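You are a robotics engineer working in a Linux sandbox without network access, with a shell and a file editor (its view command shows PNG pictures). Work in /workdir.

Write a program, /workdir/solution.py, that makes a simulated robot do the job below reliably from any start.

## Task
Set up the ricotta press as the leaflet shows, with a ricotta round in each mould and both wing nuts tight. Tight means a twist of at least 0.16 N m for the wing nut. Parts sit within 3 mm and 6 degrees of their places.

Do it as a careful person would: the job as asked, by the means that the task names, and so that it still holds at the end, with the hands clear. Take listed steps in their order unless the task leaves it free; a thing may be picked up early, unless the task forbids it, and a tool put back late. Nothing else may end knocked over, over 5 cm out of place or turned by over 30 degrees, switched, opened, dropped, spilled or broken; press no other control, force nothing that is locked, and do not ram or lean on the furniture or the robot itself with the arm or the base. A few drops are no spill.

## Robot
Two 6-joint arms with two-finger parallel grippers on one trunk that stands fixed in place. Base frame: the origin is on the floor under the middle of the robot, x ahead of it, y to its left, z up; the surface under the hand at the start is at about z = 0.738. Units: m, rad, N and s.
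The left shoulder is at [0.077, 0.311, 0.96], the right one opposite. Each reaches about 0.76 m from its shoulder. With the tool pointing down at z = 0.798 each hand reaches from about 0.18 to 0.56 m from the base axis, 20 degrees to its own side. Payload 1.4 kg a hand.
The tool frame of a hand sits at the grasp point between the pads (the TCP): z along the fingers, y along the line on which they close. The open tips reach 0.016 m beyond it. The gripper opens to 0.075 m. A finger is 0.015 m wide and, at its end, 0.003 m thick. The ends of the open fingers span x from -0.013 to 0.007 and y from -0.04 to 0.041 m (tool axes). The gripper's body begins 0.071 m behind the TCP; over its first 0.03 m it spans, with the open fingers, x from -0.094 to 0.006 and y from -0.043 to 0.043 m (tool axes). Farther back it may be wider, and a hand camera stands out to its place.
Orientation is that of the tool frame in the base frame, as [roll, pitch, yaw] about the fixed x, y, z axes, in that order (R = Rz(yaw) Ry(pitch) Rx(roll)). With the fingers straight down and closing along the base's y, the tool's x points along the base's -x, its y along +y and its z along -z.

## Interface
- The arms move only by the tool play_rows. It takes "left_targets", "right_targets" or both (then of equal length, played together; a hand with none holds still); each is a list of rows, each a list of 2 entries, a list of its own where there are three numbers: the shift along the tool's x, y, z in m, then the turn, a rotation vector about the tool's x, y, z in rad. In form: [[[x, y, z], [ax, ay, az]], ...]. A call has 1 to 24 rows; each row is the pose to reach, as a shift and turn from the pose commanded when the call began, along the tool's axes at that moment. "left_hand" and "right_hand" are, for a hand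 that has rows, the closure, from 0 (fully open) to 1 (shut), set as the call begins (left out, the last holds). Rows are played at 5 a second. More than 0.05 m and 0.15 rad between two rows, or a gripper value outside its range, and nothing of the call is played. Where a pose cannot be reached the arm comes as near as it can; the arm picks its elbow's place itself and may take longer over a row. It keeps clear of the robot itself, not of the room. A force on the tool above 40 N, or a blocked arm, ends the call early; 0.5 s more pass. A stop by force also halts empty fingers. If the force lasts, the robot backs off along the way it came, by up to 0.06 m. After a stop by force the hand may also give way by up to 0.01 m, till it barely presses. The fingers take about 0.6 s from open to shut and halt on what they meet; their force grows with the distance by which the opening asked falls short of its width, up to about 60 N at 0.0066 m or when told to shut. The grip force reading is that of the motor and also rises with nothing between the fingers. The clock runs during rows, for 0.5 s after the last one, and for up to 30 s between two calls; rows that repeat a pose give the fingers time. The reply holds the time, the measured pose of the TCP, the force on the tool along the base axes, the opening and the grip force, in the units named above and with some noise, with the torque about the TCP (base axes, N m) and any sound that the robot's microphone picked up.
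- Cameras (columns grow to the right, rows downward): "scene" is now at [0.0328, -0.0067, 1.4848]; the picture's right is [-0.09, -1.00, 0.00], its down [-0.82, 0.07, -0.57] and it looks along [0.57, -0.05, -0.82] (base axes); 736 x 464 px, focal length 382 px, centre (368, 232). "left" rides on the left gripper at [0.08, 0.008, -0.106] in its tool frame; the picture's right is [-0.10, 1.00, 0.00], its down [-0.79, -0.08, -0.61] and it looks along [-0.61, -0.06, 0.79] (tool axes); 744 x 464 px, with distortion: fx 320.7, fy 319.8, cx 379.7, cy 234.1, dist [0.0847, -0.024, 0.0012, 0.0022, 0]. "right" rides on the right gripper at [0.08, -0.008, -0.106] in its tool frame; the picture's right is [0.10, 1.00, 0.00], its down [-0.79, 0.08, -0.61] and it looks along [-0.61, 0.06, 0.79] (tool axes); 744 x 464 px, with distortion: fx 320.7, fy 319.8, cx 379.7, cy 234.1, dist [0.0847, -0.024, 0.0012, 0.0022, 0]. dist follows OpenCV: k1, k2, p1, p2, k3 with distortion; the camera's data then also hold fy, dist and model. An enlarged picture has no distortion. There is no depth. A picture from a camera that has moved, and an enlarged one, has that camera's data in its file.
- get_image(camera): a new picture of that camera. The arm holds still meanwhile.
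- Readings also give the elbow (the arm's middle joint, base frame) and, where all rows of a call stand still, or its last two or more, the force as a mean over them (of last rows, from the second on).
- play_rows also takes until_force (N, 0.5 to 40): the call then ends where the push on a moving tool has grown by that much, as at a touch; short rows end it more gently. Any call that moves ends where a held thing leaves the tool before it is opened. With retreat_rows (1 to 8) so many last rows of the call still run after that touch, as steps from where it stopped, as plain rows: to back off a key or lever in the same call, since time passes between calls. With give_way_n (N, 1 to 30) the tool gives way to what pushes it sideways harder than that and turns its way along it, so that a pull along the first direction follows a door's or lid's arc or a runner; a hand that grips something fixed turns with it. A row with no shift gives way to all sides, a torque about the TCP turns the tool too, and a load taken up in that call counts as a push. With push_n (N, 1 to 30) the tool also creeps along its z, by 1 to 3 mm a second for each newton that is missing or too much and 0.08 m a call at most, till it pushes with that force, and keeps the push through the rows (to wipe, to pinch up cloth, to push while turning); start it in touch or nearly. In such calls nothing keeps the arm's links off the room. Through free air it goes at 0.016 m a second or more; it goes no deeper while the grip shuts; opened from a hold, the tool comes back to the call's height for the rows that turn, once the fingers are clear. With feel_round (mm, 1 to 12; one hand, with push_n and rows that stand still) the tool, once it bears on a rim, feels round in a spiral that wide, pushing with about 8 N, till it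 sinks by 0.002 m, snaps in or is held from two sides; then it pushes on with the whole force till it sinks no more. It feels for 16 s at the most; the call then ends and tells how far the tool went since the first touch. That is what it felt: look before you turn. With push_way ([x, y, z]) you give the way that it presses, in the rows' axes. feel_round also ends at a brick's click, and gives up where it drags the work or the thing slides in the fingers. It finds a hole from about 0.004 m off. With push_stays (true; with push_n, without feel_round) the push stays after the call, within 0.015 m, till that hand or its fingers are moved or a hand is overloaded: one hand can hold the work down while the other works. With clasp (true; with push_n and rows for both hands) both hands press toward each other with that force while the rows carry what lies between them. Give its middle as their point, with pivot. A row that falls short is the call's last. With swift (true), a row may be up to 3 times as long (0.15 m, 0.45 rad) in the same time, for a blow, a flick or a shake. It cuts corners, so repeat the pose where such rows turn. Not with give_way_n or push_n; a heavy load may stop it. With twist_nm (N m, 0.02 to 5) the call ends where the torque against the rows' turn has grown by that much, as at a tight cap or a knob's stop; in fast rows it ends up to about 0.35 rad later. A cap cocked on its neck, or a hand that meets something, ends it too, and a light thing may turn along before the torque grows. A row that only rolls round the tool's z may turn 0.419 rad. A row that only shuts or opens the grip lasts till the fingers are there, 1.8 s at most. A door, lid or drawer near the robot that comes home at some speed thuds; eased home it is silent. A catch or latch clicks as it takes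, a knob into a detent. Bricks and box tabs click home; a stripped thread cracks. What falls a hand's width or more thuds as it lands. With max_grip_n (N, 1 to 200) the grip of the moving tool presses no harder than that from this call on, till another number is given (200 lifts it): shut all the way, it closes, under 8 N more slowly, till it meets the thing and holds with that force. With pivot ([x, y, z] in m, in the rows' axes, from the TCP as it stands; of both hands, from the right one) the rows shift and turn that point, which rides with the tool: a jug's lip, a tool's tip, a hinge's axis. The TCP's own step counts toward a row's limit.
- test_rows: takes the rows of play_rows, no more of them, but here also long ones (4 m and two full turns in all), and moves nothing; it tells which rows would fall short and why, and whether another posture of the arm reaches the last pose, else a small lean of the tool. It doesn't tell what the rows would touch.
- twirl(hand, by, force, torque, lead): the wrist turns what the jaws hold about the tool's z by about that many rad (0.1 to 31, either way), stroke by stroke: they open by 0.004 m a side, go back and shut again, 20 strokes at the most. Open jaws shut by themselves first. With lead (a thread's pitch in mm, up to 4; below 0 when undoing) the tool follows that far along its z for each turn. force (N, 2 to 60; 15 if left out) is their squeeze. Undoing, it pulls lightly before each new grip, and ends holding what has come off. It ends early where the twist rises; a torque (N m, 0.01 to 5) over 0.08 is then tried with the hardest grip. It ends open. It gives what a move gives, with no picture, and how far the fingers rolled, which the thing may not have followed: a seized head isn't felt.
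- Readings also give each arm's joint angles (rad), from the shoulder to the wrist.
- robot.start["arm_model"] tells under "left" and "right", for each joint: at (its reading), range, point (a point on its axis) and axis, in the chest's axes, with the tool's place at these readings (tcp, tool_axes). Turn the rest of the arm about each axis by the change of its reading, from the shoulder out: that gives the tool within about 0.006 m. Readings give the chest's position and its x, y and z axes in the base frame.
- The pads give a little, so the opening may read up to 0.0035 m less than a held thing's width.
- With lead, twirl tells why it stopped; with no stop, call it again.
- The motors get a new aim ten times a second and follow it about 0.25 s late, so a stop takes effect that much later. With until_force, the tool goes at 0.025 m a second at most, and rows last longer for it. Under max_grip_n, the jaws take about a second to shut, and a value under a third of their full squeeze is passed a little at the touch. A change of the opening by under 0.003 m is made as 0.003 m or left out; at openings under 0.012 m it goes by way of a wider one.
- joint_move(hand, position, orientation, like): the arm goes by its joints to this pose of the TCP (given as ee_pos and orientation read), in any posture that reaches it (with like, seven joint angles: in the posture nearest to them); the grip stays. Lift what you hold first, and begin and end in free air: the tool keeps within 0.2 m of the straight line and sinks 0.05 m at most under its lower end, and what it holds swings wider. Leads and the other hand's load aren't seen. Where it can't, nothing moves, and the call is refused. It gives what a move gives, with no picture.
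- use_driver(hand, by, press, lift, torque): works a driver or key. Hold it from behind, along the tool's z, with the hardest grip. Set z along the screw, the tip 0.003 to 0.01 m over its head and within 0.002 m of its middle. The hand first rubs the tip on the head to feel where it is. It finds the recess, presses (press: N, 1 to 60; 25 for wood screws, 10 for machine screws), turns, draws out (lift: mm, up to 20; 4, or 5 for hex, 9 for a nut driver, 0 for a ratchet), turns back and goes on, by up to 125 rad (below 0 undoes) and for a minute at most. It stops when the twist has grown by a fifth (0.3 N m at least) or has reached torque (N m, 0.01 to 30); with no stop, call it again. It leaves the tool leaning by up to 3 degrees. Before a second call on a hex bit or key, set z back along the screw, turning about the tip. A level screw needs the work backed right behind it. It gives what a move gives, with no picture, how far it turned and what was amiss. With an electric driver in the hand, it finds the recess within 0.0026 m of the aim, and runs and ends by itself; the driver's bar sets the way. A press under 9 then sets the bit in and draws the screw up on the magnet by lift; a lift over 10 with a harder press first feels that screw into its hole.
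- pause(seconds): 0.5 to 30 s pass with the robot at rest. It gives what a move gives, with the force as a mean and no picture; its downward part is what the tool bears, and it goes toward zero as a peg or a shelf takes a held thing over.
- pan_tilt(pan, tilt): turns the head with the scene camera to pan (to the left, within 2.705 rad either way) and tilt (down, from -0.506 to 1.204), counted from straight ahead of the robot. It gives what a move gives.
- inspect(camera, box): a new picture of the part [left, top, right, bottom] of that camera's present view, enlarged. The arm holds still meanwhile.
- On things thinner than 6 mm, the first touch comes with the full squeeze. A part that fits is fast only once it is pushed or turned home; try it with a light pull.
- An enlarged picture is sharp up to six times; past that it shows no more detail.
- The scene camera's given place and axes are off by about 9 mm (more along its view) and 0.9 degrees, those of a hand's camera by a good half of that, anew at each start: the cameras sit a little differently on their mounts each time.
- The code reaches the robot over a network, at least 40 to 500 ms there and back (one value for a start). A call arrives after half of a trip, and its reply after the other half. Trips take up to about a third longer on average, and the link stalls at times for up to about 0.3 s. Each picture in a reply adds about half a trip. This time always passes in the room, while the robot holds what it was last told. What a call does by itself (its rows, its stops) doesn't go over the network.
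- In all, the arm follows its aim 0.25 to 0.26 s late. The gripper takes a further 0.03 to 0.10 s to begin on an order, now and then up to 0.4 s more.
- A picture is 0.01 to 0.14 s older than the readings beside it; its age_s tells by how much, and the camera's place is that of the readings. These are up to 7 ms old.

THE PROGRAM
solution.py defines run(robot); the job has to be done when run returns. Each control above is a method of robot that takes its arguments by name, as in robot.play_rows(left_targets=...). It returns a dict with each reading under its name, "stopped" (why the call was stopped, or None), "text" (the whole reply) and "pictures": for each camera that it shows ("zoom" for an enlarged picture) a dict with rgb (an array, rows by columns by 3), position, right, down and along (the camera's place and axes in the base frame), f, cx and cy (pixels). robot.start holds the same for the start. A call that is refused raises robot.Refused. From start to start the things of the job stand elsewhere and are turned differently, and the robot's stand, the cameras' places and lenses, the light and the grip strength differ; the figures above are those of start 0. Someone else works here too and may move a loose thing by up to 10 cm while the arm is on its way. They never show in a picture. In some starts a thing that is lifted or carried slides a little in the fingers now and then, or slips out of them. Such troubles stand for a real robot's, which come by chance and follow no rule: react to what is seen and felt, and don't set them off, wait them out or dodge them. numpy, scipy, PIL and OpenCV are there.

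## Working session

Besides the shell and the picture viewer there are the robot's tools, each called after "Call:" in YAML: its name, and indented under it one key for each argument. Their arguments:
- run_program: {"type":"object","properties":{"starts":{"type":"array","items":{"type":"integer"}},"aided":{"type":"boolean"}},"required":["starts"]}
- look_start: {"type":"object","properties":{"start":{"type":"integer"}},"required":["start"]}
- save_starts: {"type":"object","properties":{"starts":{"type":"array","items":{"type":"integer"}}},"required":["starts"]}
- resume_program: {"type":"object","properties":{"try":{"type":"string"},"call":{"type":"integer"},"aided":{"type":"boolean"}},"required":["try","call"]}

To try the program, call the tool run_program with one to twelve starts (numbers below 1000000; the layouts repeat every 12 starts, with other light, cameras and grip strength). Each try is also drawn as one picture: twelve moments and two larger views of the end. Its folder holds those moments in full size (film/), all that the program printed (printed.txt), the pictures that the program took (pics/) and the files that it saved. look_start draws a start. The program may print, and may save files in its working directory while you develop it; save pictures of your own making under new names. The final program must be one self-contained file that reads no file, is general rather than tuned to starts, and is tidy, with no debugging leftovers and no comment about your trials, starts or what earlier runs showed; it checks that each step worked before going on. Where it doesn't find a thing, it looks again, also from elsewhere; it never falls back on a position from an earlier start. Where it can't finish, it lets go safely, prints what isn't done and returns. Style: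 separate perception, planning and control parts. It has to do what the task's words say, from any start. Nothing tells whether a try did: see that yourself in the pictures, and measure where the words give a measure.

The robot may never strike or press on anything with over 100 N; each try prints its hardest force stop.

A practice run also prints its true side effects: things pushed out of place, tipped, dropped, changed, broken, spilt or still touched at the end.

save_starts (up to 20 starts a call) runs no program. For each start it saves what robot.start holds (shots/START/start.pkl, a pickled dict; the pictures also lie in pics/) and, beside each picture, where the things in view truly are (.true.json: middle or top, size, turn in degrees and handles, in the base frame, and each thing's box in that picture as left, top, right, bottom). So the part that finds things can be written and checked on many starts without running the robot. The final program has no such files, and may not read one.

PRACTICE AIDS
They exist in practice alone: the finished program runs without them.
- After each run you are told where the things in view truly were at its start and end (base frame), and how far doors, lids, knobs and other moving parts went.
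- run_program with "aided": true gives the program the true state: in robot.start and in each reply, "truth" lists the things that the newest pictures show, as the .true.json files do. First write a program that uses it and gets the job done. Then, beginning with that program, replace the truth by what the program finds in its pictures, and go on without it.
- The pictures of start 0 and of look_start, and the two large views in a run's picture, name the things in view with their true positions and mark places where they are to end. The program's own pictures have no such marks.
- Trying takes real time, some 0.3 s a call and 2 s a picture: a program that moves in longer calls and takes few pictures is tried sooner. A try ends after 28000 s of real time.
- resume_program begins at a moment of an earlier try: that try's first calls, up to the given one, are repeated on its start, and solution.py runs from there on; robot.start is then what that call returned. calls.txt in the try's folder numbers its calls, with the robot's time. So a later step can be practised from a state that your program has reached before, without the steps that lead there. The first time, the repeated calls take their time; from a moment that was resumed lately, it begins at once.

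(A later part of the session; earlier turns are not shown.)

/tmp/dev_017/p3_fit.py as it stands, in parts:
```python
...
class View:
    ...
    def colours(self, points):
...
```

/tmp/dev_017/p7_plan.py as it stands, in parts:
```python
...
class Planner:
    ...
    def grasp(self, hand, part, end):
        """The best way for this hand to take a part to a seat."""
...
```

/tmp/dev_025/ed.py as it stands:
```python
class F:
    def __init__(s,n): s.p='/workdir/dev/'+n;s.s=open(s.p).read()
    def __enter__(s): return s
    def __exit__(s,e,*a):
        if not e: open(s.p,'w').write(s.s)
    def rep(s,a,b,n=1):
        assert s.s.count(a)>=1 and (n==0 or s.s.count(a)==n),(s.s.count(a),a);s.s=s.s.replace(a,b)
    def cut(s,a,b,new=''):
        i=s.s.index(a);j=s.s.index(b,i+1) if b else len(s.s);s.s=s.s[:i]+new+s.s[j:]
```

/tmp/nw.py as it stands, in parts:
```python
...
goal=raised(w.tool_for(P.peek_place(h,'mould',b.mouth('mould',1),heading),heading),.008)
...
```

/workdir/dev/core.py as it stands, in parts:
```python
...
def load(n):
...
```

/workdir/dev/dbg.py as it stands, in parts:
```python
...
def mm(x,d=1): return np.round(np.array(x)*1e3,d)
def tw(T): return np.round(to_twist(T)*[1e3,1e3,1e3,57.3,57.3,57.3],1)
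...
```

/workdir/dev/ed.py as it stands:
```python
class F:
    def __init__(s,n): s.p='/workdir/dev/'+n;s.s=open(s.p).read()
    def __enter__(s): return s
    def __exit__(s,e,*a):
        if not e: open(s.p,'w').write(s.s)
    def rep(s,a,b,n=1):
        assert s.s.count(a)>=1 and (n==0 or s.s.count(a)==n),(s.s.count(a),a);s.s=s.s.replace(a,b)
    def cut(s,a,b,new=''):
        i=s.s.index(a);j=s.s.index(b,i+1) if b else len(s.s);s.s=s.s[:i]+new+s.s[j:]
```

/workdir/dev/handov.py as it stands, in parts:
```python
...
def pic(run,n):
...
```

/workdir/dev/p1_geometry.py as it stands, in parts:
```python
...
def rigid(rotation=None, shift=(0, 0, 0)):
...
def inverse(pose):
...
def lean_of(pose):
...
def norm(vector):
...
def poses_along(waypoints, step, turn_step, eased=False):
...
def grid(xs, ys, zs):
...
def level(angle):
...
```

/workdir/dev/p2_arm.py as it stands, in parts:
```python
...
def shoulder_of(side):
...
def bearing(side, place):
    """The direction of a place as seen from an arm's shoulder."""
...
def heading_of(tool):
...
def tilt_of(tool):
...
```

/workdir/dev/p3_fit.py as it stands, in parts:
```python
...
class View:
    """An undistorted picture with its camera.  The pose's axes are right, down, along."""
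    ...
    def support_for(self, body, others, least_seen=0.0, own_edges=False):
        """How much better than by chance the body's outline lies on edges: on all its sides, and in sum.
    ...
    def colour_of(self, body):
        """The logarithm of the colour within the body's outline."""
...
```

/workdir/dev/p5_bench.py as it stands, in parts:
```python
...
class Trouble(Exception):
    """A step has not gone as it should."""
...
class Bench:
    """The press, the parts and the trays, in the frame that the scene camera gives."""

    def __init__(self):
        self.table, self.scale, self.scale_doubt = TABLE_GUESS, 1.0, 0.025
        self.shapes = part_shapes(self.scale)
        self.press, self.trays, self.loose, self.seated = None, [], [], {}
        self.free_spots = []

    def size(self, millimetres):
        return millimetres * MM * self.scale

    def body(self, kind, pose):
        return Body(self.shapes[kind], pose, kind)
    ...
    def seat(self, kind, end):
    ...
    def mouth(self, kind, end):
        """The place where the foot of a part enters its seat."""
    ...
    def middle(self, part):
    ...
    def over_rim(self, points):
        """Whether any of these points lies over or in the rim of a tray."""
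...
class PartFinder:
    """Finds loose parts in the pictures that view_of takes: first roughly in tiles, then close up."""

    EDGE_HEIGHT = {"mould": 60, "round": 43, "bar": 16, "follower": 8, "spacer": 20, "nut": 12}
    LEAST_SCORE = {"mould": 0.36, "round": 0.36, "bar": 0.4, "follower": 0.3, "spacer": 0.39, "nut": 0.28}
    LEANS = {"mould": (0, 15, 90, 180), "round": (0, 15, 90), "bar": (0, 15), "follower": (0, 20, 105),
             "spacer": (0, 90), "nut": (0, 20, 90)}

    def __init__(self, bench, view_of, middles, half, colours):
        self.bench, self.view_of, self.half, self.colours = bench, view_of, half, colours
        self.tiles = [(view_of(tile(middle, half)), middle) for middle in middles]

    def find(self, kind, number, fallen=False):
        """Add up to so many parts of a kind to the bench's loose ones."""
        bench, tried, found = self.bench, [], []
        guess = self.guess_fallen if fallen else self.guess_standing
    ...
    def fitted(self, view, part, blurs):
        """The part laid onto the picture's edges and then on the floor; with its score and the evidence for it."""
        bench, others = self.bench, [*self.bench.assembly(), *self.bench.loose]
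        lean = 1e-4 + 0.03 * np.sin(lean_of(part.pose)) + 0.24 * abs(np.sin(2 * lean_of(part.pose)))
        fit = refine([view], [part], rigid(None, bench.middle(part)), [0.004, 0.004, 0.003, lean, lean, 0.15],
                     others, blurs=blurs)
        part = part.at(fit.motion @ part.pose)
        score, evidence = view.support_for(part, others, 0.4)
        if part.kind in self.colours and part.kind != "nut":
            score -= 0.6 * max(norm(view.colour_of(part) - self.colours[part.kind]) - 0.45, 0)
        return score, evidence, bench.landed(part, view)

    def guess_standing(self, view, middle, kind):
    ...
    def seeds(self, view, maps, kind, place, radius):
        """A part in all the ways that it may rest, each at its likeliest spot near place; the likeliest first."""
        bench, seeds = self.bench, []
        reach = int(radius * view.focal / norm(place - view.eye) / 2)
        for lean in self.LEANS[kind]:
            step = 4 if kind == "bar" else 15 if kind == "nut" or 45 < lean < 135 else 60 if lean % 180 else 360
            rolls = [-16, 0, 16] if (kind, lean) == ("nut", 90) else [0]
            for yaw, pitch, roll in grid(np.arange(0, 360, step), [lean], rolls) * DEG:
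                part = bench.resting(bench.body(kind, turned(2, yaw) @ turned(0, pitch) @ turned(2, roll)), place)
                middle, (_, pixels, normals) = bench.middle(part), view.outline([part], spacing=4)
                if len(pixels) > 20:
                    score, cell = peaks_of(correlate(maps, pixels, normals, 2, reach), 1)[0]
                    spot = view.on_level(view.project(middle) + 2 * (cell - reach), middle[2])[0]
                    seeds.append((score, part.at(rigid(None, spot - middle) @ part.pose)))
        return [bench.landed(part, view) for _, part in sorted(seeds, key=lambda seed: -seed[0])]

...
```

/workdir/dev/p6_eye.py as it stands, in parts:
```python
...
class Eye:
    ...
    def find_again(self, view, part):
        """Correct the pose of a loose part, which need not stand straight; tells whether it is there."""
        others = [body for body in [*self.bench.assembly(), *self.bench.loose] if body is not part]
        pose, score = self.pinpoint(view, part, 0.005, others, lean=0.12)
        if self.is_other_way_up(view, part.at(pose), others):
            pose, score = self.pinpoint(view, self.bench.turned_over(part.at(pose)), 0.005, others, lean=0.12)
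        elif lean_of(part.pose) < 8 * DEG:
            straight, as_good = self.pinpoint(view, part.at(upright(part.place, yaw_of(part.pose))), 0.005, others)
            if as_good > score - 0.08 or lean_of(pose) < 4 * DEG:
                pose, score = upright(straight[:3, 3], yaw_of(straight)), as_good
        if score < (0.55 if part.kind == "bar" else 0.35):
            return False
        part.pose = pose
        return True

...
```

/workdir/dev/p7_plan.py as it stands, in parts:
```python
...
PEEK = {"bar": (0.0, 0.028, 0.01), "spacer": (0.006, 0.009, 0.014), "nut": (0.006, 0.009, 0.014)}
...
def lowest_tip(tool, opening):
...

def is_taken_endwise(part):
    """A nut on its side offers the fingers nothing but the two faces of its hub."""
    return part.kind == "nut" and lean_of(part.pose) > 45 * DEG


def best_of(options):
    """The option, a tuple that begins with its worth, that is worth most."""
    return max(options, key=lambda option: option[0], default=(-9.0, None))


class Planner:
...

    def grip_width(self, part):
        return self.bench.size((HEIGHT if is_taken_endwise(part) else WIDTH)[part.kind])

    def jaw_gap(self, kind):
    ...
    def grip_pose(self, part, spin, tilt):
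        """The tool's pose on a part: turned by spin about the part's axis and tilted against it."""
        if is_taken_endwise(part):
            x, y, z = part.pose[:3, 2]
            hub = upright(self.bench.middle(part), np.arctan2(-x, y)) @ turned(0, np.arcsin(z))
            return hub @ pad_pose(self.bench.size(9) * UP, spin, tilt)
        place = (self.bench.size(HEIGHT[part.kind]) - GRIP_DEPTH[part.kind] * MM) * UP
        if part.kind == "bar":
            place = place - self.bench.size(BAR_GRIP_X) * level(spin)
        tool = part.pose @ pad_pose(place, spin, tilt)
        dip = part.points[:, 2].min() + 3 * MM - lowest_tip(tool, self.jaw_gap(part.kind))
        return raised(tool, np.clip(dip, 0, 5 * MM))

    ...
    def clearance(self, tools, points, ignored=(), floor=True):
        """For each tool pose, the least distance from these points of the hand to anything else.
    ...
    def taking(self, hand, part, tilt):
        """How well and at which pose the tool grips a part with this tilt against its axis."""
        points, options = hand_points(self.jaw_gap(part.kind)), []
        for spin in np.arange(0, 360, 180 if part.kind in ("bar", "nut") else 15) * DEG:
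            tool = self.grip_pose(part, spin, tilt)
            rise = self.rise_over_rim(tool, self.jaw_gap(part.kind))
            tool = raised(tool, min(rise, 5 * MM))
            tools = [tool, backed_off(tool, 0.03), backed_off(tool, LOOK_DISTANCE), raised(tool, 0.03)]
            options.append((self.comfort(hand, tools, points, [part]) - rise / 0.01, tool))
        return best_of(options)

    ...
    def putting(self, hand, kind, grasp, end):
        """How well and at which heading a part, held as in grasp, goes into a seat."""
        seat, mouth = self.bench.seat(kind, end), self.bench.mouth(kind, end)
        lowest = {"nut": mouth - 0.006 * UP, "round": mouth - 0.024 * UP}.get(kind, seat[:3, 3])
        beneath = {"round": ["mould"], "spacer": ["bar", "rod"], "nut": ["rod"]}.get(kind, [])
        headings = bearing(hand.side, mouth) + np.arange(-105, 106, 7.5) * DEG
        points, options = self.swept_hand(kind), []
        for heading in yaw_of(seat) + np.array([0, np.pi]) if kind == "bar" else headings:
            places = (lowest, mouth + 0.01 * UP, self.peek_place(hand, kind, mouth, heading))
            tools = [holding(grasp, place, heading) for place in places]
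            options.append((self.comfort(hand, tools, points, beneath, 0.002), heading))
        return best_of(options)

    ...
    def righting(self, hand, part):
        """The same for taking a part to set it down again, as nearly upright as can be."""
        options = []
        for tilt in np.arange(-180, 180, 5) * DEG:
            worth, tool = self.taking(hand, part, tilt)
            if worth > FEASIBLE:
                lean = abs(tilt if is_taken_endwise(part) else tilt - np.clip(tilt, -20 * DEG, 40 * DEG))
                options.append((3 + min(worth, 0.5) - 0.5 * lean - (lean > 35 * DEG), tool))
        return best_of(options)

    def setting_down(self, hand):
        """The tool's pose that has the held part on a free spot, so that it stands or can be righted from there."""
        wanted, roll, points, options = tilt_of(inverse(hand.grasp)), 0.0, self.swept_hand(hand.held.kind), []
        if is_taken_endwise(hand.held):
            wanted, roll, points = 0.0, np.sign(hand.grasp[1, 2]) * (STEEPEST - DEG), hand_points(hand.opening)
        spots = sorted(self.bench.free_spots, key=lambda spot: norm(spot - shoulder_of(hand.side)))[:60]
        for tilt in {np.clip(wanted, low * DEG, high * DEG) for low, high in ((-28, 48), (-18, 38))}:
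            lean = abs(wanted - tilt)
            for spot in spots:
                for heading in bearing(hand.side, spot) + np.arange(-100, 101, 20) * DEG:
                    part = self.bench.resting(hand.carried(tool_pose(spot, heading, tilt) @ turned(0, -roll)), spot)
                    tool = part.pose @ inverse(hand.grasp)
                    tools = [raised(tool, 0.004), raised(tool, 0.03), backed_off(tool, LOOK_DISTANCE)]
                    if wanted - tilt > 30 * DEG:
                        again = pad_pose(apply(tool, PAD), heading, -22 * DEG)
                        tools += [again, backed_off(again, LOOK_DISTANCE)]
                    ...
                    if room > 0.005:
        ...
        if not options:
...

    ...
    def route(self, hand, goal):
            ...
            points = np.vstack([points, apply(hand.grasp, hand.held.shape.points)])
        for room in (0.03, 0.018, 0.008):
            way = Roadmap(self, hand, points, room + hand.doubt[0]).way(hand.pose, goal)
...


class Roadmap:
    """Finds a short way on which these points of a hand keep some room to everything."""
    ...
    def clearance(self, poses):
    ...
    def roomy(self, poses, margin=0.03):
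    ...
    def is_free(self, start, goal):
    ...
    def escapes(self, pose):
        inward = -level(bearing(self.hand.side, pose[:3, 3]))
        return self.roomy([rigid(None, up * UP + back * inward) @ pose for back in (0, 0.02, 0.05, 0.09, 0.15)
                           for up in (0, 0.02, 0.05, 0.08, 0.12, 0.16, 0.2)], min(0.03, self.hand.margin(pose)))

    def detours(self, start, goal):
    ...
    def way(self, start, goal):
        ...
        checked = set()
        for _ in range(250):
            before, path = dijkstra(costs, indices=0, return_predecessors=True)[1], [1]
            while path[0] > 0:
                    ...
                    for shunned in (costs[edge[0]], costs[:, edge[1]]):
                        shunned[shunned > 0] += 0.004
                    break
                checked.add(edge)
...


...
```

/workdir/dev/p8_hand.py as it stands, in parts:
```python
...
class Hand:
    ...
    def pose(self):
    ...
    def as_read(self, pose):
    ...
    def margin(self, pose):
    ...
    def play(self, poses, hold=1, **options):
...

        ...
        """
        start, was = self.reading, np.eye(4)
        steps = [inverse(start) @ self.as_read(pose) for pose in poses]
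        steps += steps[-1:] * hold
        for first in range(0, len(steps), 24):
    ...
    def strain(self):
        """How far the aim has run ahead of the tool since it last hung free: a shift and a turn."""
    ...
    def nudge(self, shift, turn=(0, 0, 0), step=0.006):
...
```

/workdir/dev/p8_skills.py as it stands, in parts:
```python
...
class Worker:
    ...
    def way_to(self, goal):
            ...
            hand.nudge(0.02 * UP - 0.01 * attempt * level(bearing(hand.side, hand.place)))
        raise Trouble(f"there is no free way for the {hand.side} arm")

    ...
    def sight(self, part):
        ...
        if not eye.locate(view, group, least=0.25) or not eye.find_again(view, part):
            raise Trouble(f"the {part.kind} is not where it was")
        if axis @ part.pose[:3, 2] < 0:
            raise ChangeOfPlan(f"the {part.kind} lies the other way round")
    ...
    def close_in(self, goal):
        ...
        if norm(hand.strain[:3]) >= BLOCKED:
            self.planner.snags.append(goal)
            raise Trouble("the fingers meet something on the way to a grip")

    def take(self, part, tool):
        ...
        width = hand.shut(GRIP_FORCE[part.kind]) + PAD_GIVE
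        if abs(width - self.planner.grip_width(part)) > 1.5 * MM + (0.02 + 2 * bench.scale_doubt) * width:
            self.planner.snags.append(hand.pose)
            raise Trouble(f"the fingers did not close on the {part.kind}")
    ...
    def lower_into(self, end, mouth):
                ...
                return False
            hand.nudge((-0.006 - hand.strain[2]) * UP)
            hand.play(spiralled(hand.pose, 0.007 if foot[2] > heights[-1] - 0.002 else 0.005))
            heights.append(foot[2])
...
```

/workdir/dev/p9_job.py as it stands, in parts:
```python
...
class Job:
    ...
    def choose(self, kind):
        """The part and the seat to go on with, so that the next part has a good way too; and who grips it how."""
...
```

View /tmp/a.png

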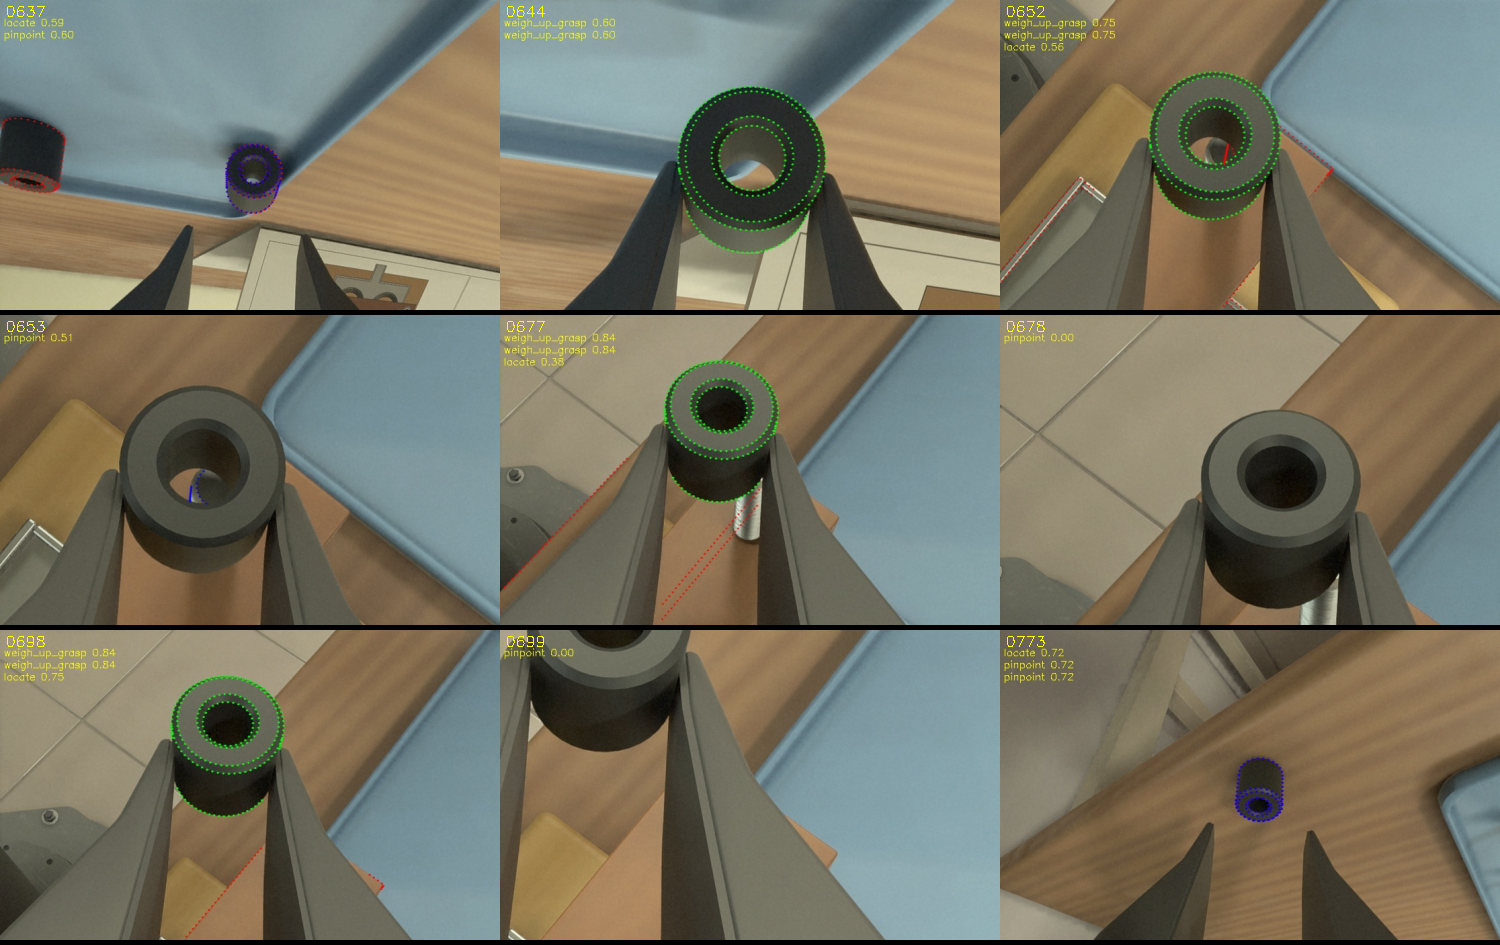

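```bash
cd /workdir && cat > /tmp/t.py <<'E'
import sys,glob,re,collections; sys.path.insert(0,'/workdir/dev')
from core import *
L=load('031_start198')
for i in (772,774,775): print(i,[l for l in L[i][2]['text'].splitlines() if 'reach' in l or 'short' in l],L[i][2]['right_ee_pos'],L[i][2]['right_joint angles'])
for d in sorted(glob.glob('runs/03[01]_*')+glob.glob('runs/026*')):
    L=load(d[5:]);o=[(i,[l for l in e[2]['text'].splitlines() if 'out of reach' in l][0]) for i,e in enumerate(L) if 'out of reach' in e[2]['text']]
    if o: print(d,[i for i,_ in o],o[0][1][:170])
E
python3 /tmp/t.py; /tmp/S 031_start198 778 850 | head
```

```text
772 ["right hand out of reach, approached as far as the arm can: row 1 (row 1: the arm would meet the robot's body; short by 0.006 m and 0.0 rad)"] [0.2671, -0.4854, 0.7847] [-0.698, 0.211, 0.0, 2.47, 0.115, 1.63, 0.024]
774 ["right hand out of reach, approached as far as the arm can: row 2 (row 2: the arm would meet the robot's body; short by 0.009 m and 0.0 rad)"] [0.2671, -0.4854, 0.7847] [-0.698, 0.211, 0.0, 2.47, 0.115, 1.63, 0.024]
775 ["right hand out of reach, approached as far as the arm can: row 3 (row 3: the arm would meet the robot's body; short by 0.005 m and 0.0 rad)"] [0.2671, -0.4854, 0.7847] [-0.698, 0.211, 0.0, 2.47, 0.115, 1.63, 0.024]
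runs/026_start158 [34] left hand out of reach, approached as far as the arm can: row 2 (row 2: joint 4 at its end (1 is at the shoulder); short by 0.003 m and 0.0 rad)
runs/026_start160 [424, 425, 426, 648, 649] right hand out of reach, approached as far as the arm can: row 3 (row 3: the arm is stretched; short by 0.005 m and 0.07 rad)
runs/026_start163 [35, 36, 37] right hand out of reach, approached as far as the arm can: row 9 (row 9: the arm can't take that pose from this posture; short by 0.01 m and 0.017 rad)
runs/030_start184 [159, 160, 698, 699, 701] left hand out of reach, approached as far as the arm can: row 8 (row 8: joint 4 at its end (1 is at the shoulder); short by 0.005 m and 0.0 rad)
runs/031_start168 [131, 133, 320, 425, 436, 509, 516] left hand out of reach, approached as far as the arm can: row 14 (row 14: joint 4 at its end (1 is at the shoulder); short by 0.009 m and 0.0 rad)
runs/031_start176 [531] right hand out of reach, approached as far as the arm can: row 11 (row 11: joint 4 at its end (1 is at the shoulder); short by 0.004 m and 0.052 rad)
runs/031_start198 [396, 612, 769, 770, 771, 772, 774, 775, 776] left hand out of reach, approached as far as the arm can: row 12 (row 12: joint 4 at its end (1 is at the shoulder); short by 0.004 m and 0.052 rad)
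runs/031_start199 [622, 623, 638, 639, 642, 643, 644, 645, 646, 647, 648, 649, 651, 652, 653, 654, 655, 656, 657, 658, 675, 676, 678, 679, 680, 681, 683, 685, 686, 687, 688, 689, 690, 761, 762, 763] left hand out of reach, approached as far as the arm can: row 9 (row 9: the arm would meet the robot's body; short by 0.034 m and 0.052 rad)
 778 TROUBLE the fingers did not close on the spacer ['work', 'install', 'fetch', 'take']
 791 parts ['s', 's', 'n', 'n'] 2 245
 791 choose right [590. -389. 726.] lean 0 end 1 [-15. 24.]
 800 close_in [0.8 -0.1 0.6] strain [0.9 -0.5 -3.5]
 802 took spacer width 20.7 expected 21.2 true [(21.0)] grasp [4.8 0. 22.8 -20.7 -154.8 4.2]
 804 >> put 1
 832 sink foot-mouth [2.7 3.3 -34.4] z/s 142.2 strain [-1.7 -3.3 -9.5] F [0.1 0.6 0.9]
 832 >> release 1
 837 judge spacer seated [100.4 -0.4 140. ] 0 true [([-101.0, 7.0, 140.0], 0)]
 837 choose right [283. -486. 722.] lean 0 end -1 [-15. 8.]
```

```bash
cd /workdir/dev && cat > /tmp/e.py <<'E'
import sys;sys.path.insert(0,'/workdir/dev')
from ed import F
with F('p5_bench.py') as f:
    f.rep('''"spacer": (0, 90), "nut": (0, 20, 90)}
''','''"spacer": (0, 45, 90), "nut": (0, 20, 90)}
    ROLLS = {("nut", 20): (0, 90), ("nut", 90): (-16, 0, 16)}
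''')
    f.rep('''            step = 4 if kind == "bar" else 15 if kind == "nut" or 45 < lean < 135 else 60 if lean % 180 else 360
            rolls = [-16, 0, 16] if (kind, lean) == ("nut", 90) else [0]
            for yaw, pitch, roll in grid(np.arange(0, 360, step), [lean], rolls) * DEG:
''','''            step = 4 if kind == "bar" else 15 if kind == "nut" or 30 < lean < 150 else 60 if lean % 180 else 360
            for yaw, pitch, roll in grid(np.arange(0, 360, step), [lean], self.ROLLS.get((kind, lean), [0])) * DEG:
''')
    f.rep('''        self.free_spots = []

''','''        self.free_spots, self.blanks = [], []

''')
    f.rep('''    """The press, the parts and the trays, in the frame that the scene camera gives."""
''','''    """The press, the parts and the trays, in the frame that the scene camera gives.

    Blanks are places at which a hand has looked for a part in vain.
    """
''')
    f.rep('''            score -= 0.6 * max(norm(view.colour_of(part) - self.colours[part.kind]) - 0.45, 0)
''','''            score -= 0.6 * max(norm(view.colour_of(part) - self.colours[part.kind]) - 0.45, 0)
        score -= 0.08 * any(norm(blank - bench.middle(part)) < 0.02 for blank in bench.blanks)
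''')
with F('p6_eye.py') as f:
    f.rep('''        if score < (0.55 if part.kind == "bar" else 0.35):
''','''        if score < (0.55 if part.kind == "bar" else 0.35) or view.support_for(part.at(pose), others)[0] < 0.2:
''')
with F('p7_plan.py') as f:
    f.cut('def is_taken_endwise','def best_of')
    f.rep('''    def grip_width(self, part):
        return self.bench.size((HEIGHT if is_taken_endwise(part) else WIDTH)[part.kind])
''','''    def is_taken_endwise(self, part):
        """A nut on its side, or a spacer that lies along a tray's rim, offers the fingers only its two faces."""
        sides = self.bench.middle(part) + np.outer(np.linspace(-0.018, 0.018, 9), np.cross(part.pose[:3, 2], UP))
        return 60 * DEG < lean_of(part.pose) < 140 * DEG and (
            part.kind == "nut" or part.kind == "spacer" and self.bench.over_rim(sides))

    def grip_width(self, part):
        return self.bench.size((HEIGHT if self.is_taken_endwise(part) else WIDTH)[part.kind])
''')
    f.rep('''        if is_taken_endwise(part):
            x, y''','''        if self.is_taken_endwise(part):
            x, y''')
    f.rep('''        for spin in np.arange(0, 360, 180 if part.kind in ("bar", "nut") else 15) * DEG:
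''','''        for spin in np.arange(0, 360, 180 if part.kind in ("bar", "nut") or self.is_taken_endwise(part) else 15) * DEG:
''')
    f.rep('''abs(tilt if is_taken_endwise(part) else''','''abs(tilt if self.is_taken_endwise(part) else''')
    f.rep('''        if is_taken_endwise(hand.held):
''','''        if abs(hand.grasp[1, 2]) > 0.7:
''')
    f.rep('''        spots = sorted(self.bench.free_spots, key=lambda spot: norm(spot - shoulder_of(hand.side)))[:60]
''','''        spots = sorted(self.bench.free_spots, key=lambda spot: abs(norm(spot - shoulder_of(hand.side)) - 0.42))[:60]
''')
    f.rep('''        """How well and at which heading a part, held as in grasp, goes into a seat."""
''','''        """How well and at which heading a part, held as in grasp, goes into a seat.

        With the tool tilted back, the part would hide the seat from the camera.
        """
        if kind in PEEK and tilt_of(inverse(grasp)) < -15 * DEG:
            return best_of([])
''')
    f.rep('''        for room in (0.03, 0.018, 0.008):''','''        for room in (0.03, 0.018, 0.008, 0.002):''')
    f.rep('''        for _ in range(250):
            before, path''','''        for attempt in range(250):
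            before, path''')
    f.rep('''+= 0.004
''','''+= 0.004 + 0.0002 * attempt
''')
with F('p8_hand.py') as f:
    f.rep('''        steps = [inverse(start) @ self.as_read(pose) for pose in poses]
''','''        limits = np.array([0.049, 0.147]) * (3 if options.get("swift") else 1)
        steps = poses_along([was, *(inverse(start) @ self.as_read(pose) for pose in poses)], *limits)
''')
with F('p8_skills.py') as f:
    f.rep('''            raise Trouble(f"the {part.kind} is not where it was")
''','''            bench.blanks.append(bench.middle(part))
            raise Trouble(f"the {part.kind} is not where it was")
''')
    f.rep('''        if abs(width - self.planner.grip_width(part)) > 1.5 * MM + (0.02 + 2 * bench.scale_doubt) * width:
''','''        leeway = 1.5 * MM + (0.02 + 2 * bench.scale_doubt) * width
        if not -leeway - 2 * MM < width - self.planner.grip_width(part) < leeway:
''')
    f.rep('''            hand.nudge((-0.006 - hand.strain[2]) * UP)
''','''            hand.nudge([*(mouth - foot)[:2] * (foot[2] > mouth[2] - 0.004), -0.006 - hand.strain[2]])
''')
E
python3 /tmp/e.py && echo "Bench.blanks=[]" >> core.py && cat > /tmp/fa2.py <<'E'
import sys; sys.path.insert(0,'/workdir/dev')
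from handov import *
import dbg,collections,handov,functools
handov.load=functools.lru_cache(1)(load)
S=collections.defaultdict(list)
for d in sorted(glob.glob('/workdir/runs/03[01]_*')):
    r=d.split('/')[-1];last={}
    for f in pickle.load(open(d+'/fits.pkl','rb')):
        if f['who']=='pinpoint' and f['bodies'][0].kind!='rod' and f['fit'].score>.35: last[f['n']]=f
    for n,f in last.items():
        v=View(pic(r,n));v.pose=f['pose'];v.screens=f['screens'];b=f['bodies'][0]
        S[b.kind].append((round(v.support_for(b.at(f['fit'].motion@b.pose),f['others'])[0],2),r[-3:],n))
for k,v in S.items(): v.sort();print(k,v[len(v)//2][0],v[:12])
E
python3 /tmp/fa2.py; python3 /tmp/nw.py | tail -6
```

```text
mould 0.56 [(0.24, '176', 224), (0.33, '176', 222), (0.41, '199', 293), (0.45, '184', 185), (0.48, '190', 156), (0.49, '173', 124), (0.49, '179', 197), (0.49, '185', 163), (0.49, '190', 90), (0.5, '168', 193), (0.5, '179', 195), (0.5, '199', 254)]
round 0.61 [(0.36, '197', 234), (0.42, '197', 280), (0.47, '179', 239), (0.52, '187', 332), (0.52, '197', 278), (0.53, '189', 246), (0.54, '179', 236), (0.54, '191', 382), (0.55, '173', 300), (0.55, '179', 298), (0.55, '184', 265), (0.55, '184', 307)]
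follower 0.53 [(0.46, '173', 470), (0.46, '199', 473), (0.48, '179', 384), (0.48, '184', 350), (0.48, '185', 286), (0.48, '186', 381), (0.48, '196', 455), (0.49, '173', 473), (0.49, '185', 327), (0.49, '192', 322), (0.49, '196', 457), (0.49, '197', 456)]
bar 0.73 [(0.33, '185', 372), (0.42, '168', 429), (0.6, '186', 423), (0.61, '191', 560), (0.62, '176', 469), (0.62, '186', 425), (0.64, '179', 429), (0.67, '168', 450), (0.67, '184', 429), (0.67, '188', 383), (0.68, '191', 558), (0.69, '173', 514)]
spacer 0.64 [(0.11, '199', 641), (0.13, '199', 758), (0.14, '199', 760), (0.16, '199', 682), (0.18, '199', 711), (0.19, '199', 709), (0.23, '199', 650), (0.26, '199', 677), (0.37, '188', 526), (0.41, '168', 615), (0.42, '176', 680), (0.47, '168', 617)]
nut 0.48 [(0.4, '173', 702), (0.42, '182', 631), (0.42, '190', 569), (0.43, '179', 814), (0.43, '184', 610), (0.43, '185', 636), (0.43, '185', 639), (0.44, '173', 698), (0.44, '179', 735), (0.44, '179', 739), (0.44, '179', 766), (0.44, '179', 768)]
0.03 35 5 90 False 0.7917523384094238
35 0
0.018 35 9 102 True 3.4358069896698
35 1
0.008 35 20 111 False 4.42346978187561
35 7
```

```bash
cd /workdir && cat >> /tmp/nw.py <<'E'
R=Roadmap(P,h,pts,.016);A=R.escapes(goal)
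for a in A: print(dbg.mm(a[:3,3]-goal[:3,3],0),round(h.margin(a),2),P.clearance([a],pts),R.is_free(a,goal),sum(R.is_free(e,a) for e in R.escapes(h.pose)[::3]),[round(h.margin(x),2) for x in poses_along([h.pose,a],.05,.3)])
E
python3 /tmp/nw.py | tail -20
```

```text
[0. 0. 0.] 0.19 [0.018] True 0 [0.88, 0.73, 0.58, 0.45, 0.19]
[ 0.  0. 20.] 0.19 [0.0222] True 0 [0.88, 0.73, 0.58, 0.45, 0.19]
[ 0.  0. 50.] 0.12 [0.0262] True 0 [0.88, 0.73, 0.58, 0.45, 0.12]
[-16.  12.   0.] 0.18 [0.0168] True 0 [0.88, 0.73, 0.58, 0.45, 0.18]
[-16.  12.  20.] 0.18 [0.0168] True 0 [0.88, 0.73, 0.58, 0.45, 0.18]
[-16.  12.  50.] 0.17 [0.0168] True 0 [0.88, 0.73, 0.58, 0.45, 0.17]
[-16.  12.  80.] 0.07 [0.0168] True 0 [0.88, 0.73, 0.58, 0.45, 0.07]
[-40.  31.   0.] 0.15 [0.0169] False 0 [0.89, 0.74, 0.58, 0.44, 0.15]
[-40.  31.  20.] 0.15 [0.0169] False 0 [0.89, 0.74, 0.58, 0.44, 0.15]
[-40.  31.  50.] 0.15 [0.0169] False 0 [0.89, 0.74, 0.58, 0.44, 0.15]
[-40.  31.  80.] 0.13 [0.0169] False 0 [0.89, 0.74, 0.58, 0.44, 0.13]
[-71.  55.   0.] 0.12 [0.0221] False 1 [0.92, 0.8, 0.67, 0.53, 0.41, 0.12]
[-71.  55.  20.] 0.12 [0.0273] False 2 [0.92, 0.8, 0.67, 0.53, 0.41, 0.12]
[-71.  55.  50.] 0.12 [0.0344] False 2 [0.92, 0.8, 0.67, 0.53, 0.41, 0.12]
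[-71.  55.  80.] 0.12 [0.0375] False 2 [0.92, 0.8, 0.67, 0.53, 0.41, 0.12]
[-119.   92.    0.] 0.05 [0.0426] False 9 [0.93, 0.81, 0.68, 0.53, 0.39, 0.05]
[-119.   92.   20.] 0.05 [0.0588] False 9 [0.93, 0.81, 0.68, 0.53, 0.39, 0.05]
[-119.   92.   50.] 0.05 [0.0838] False 11 [0.93, 0.81, 0.68, 0.53, 0.39, 0.05]
[-119.   92.   80.] 0.05 [0.0874] False 12 [0.93, 0.81, 0.68, 0.53, 0.39, 0.05]
[-119.   92.  120.] 0.05 [0.093] False 12 [0.94, 0.85, 0.74, 0.62, 0.49, 0.36, 0.05]
```

```bash
cd /workdir/dev && cat > /tmp/e.py <<'E'
import sys;sys.path.insert(0,'/workdir/dev')
from ed import F
with F('p7_plan.py') as f:
    f.rep('''        inward = -level(bearing(self.hand.side, pose[:3, 3]))
        return self.roomy([rigid(None, up * UP + back * inward) @ pose for back in (0, 0.02, 0.05, 0.09, 0.15)
                           for up in (0, 0.02, 0.05, 0.08, 0.12, 0.16, 0.2)], min(0.03, self.hand.margin(pose)))
''','''        """Poses above this one, also drawn towards the shoulder or backwards."""
        backs = [*np.outer([0, 0.02, 0.05, 0.09, 0.15], level(bearing(self.hand.side, pose[:3, 3]))),
                 0.06 * level(heading_of(pose))]
        return self.roomy([rigid(None, up * UP - back) @ pose for back in backs
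                           for up in (0, 0.02, 0.05, 0.08, 0.12, 0.16, 0.2)], min(0.03, self.hand.margin(pose)))
''')
with F('p8_skills.py') as f:
    f.rep('''        raise Trouble(f"there is no free way''','''        self.planner.snags.append(goal)
        raise Trouble(f"there is no free way''')
E
python3 /tmp/e.py && python3 /tmp/nw.py | sed -n 4,9p; python3 falltest.py | grep -v "round\|bar\|mould\|follower"; cat > /tmp/ew.py <<'E'
import sys; sys.path.insert(0,'/workdir/dev')
from handov import *
import dbg,time
dbg.say=print
for r,ck in (('031_start168','ck_549_ready'),('031_start198','ck_631_ready')):
    j=pickle.load(open('/workdir/runs/%s/%s.pkl'%(r,ck),'rb'));b=j.bench;P=j.planner;P.snags=[]
    part,end,w,tool=j.choose('spacer');print(P.is_taken_endwise(part),dbg.tw(inverse(tool)@part.pose),lowest_tip(tool,.04)-b.table)
    h=w.hand;h.held=part;h.grasp=inverse(tool)@part.pose;b.loose.remove(part)
    t=P.setting_down(h);print(t[:3,3],heading_of(t)/DEG,tilt_of(t)/DEG,lean_of(t@h.grasp)/DEG)
E
python3 /tmp/ew.py
```

```text
0.03 42 5 90 False 0.9105846881866455
42 0
0.018 42 9 102 True 3.4821979999542236
42 1
0.008 42 20 111 False 4.278914451599121
42 7
120 t 17 missed [('spacer', 0), ('nut', 0)]
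121 t 41 missed []
122 t 24 missed []
123 t 21 missed []
124 t 33 missed [('nut', 59)]
spacer TRUE 0.64[0.0] 0.62[0.0] 0.57[0.0](89/90) 0.57[0.0] 0.55[0.0] 0.52[0.0](0/90) 0.51[0.0](0/90) 0.51[0.0] 0.50[0.0](0/90) 0.50[0.0](0/90) 0.48[0.0](0/90) 0.47[0.3](90/90) 0.46[0.0](90/90) 0.45[0.0](0/90)
spacer false 0.31[0.0] 0.28[0.2] 0.25[0.0] 0.23[0.6] 0.23[0.0]n 0.23[0.0]n 0.21[0.7] 0.20[0.7] 0.18[0.3] 0.17[0.7] 0.17[0.1] 0.13[0.6] 0.13[0.1] -0.79[2.3]n
nut TRUE 0.54[0.1] 0.54[0.0] 0.52[0.0] 0.48[0.0] 0.45[0.2](91/90) 0.44[0.0] 0.44[0.0] 0.18[0.3](23/59) 0.16[0.7](92/59)
nut false 0.53[1.0]s 0.29[0.2] 0.26[0.3] 0.25[0.4] 0.25[0.4] 0.25[0.4] 0.25[0.4] 0.22[0.4] 0.19[0.4] 0.19[0.4] 0.19[0.4] 0.19[0.4] 0.17[0.1] 0.17[0.1]
   choose right [ 420. -386.  716.] lean 90 end 1 [-99.   5.]
True [   0.7    9.3   18.3    5.5 -124.7  124.7] 0.015030394564633509
[ 0.4598 -0.2868  0.731 ] -0.14359814423121686 7.0879809913208106e-15 39.0
   choose right [ 583. -301.  738.] lean 91 end 1 [103.   0.]
True [  0.  -10.6  19.6 -90.   -0.1  -0.1] 0.01802952830350746
[ 0.3066 -0.4897  0.7493] -54.94745517292312 1.141134656925172e-14 39.0
```

```bash
cd /workdir/dev && cat > /tmp/e.py <<'E'
import sys;sys.path.insert(0,'/workdir/dev')
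from ed import F
with F('p7_plan.py') as f:
    f.cut('''        """Poses above this one, also drawn''','''                           for up in (0, 0.02''','''        inward = -level(bearing(self.hand.side, pose[:3, 3]))
        return self.roomy([rigid(None, up * UP + back * inward) @ pose for back in (0, 0.02, 0.05, 0.09, 0.15)
''')
E
python3 /tmp/e.py && python3 -c "import core" && cp stub_drop.py ../solution.py
```

```text
(no output)
```

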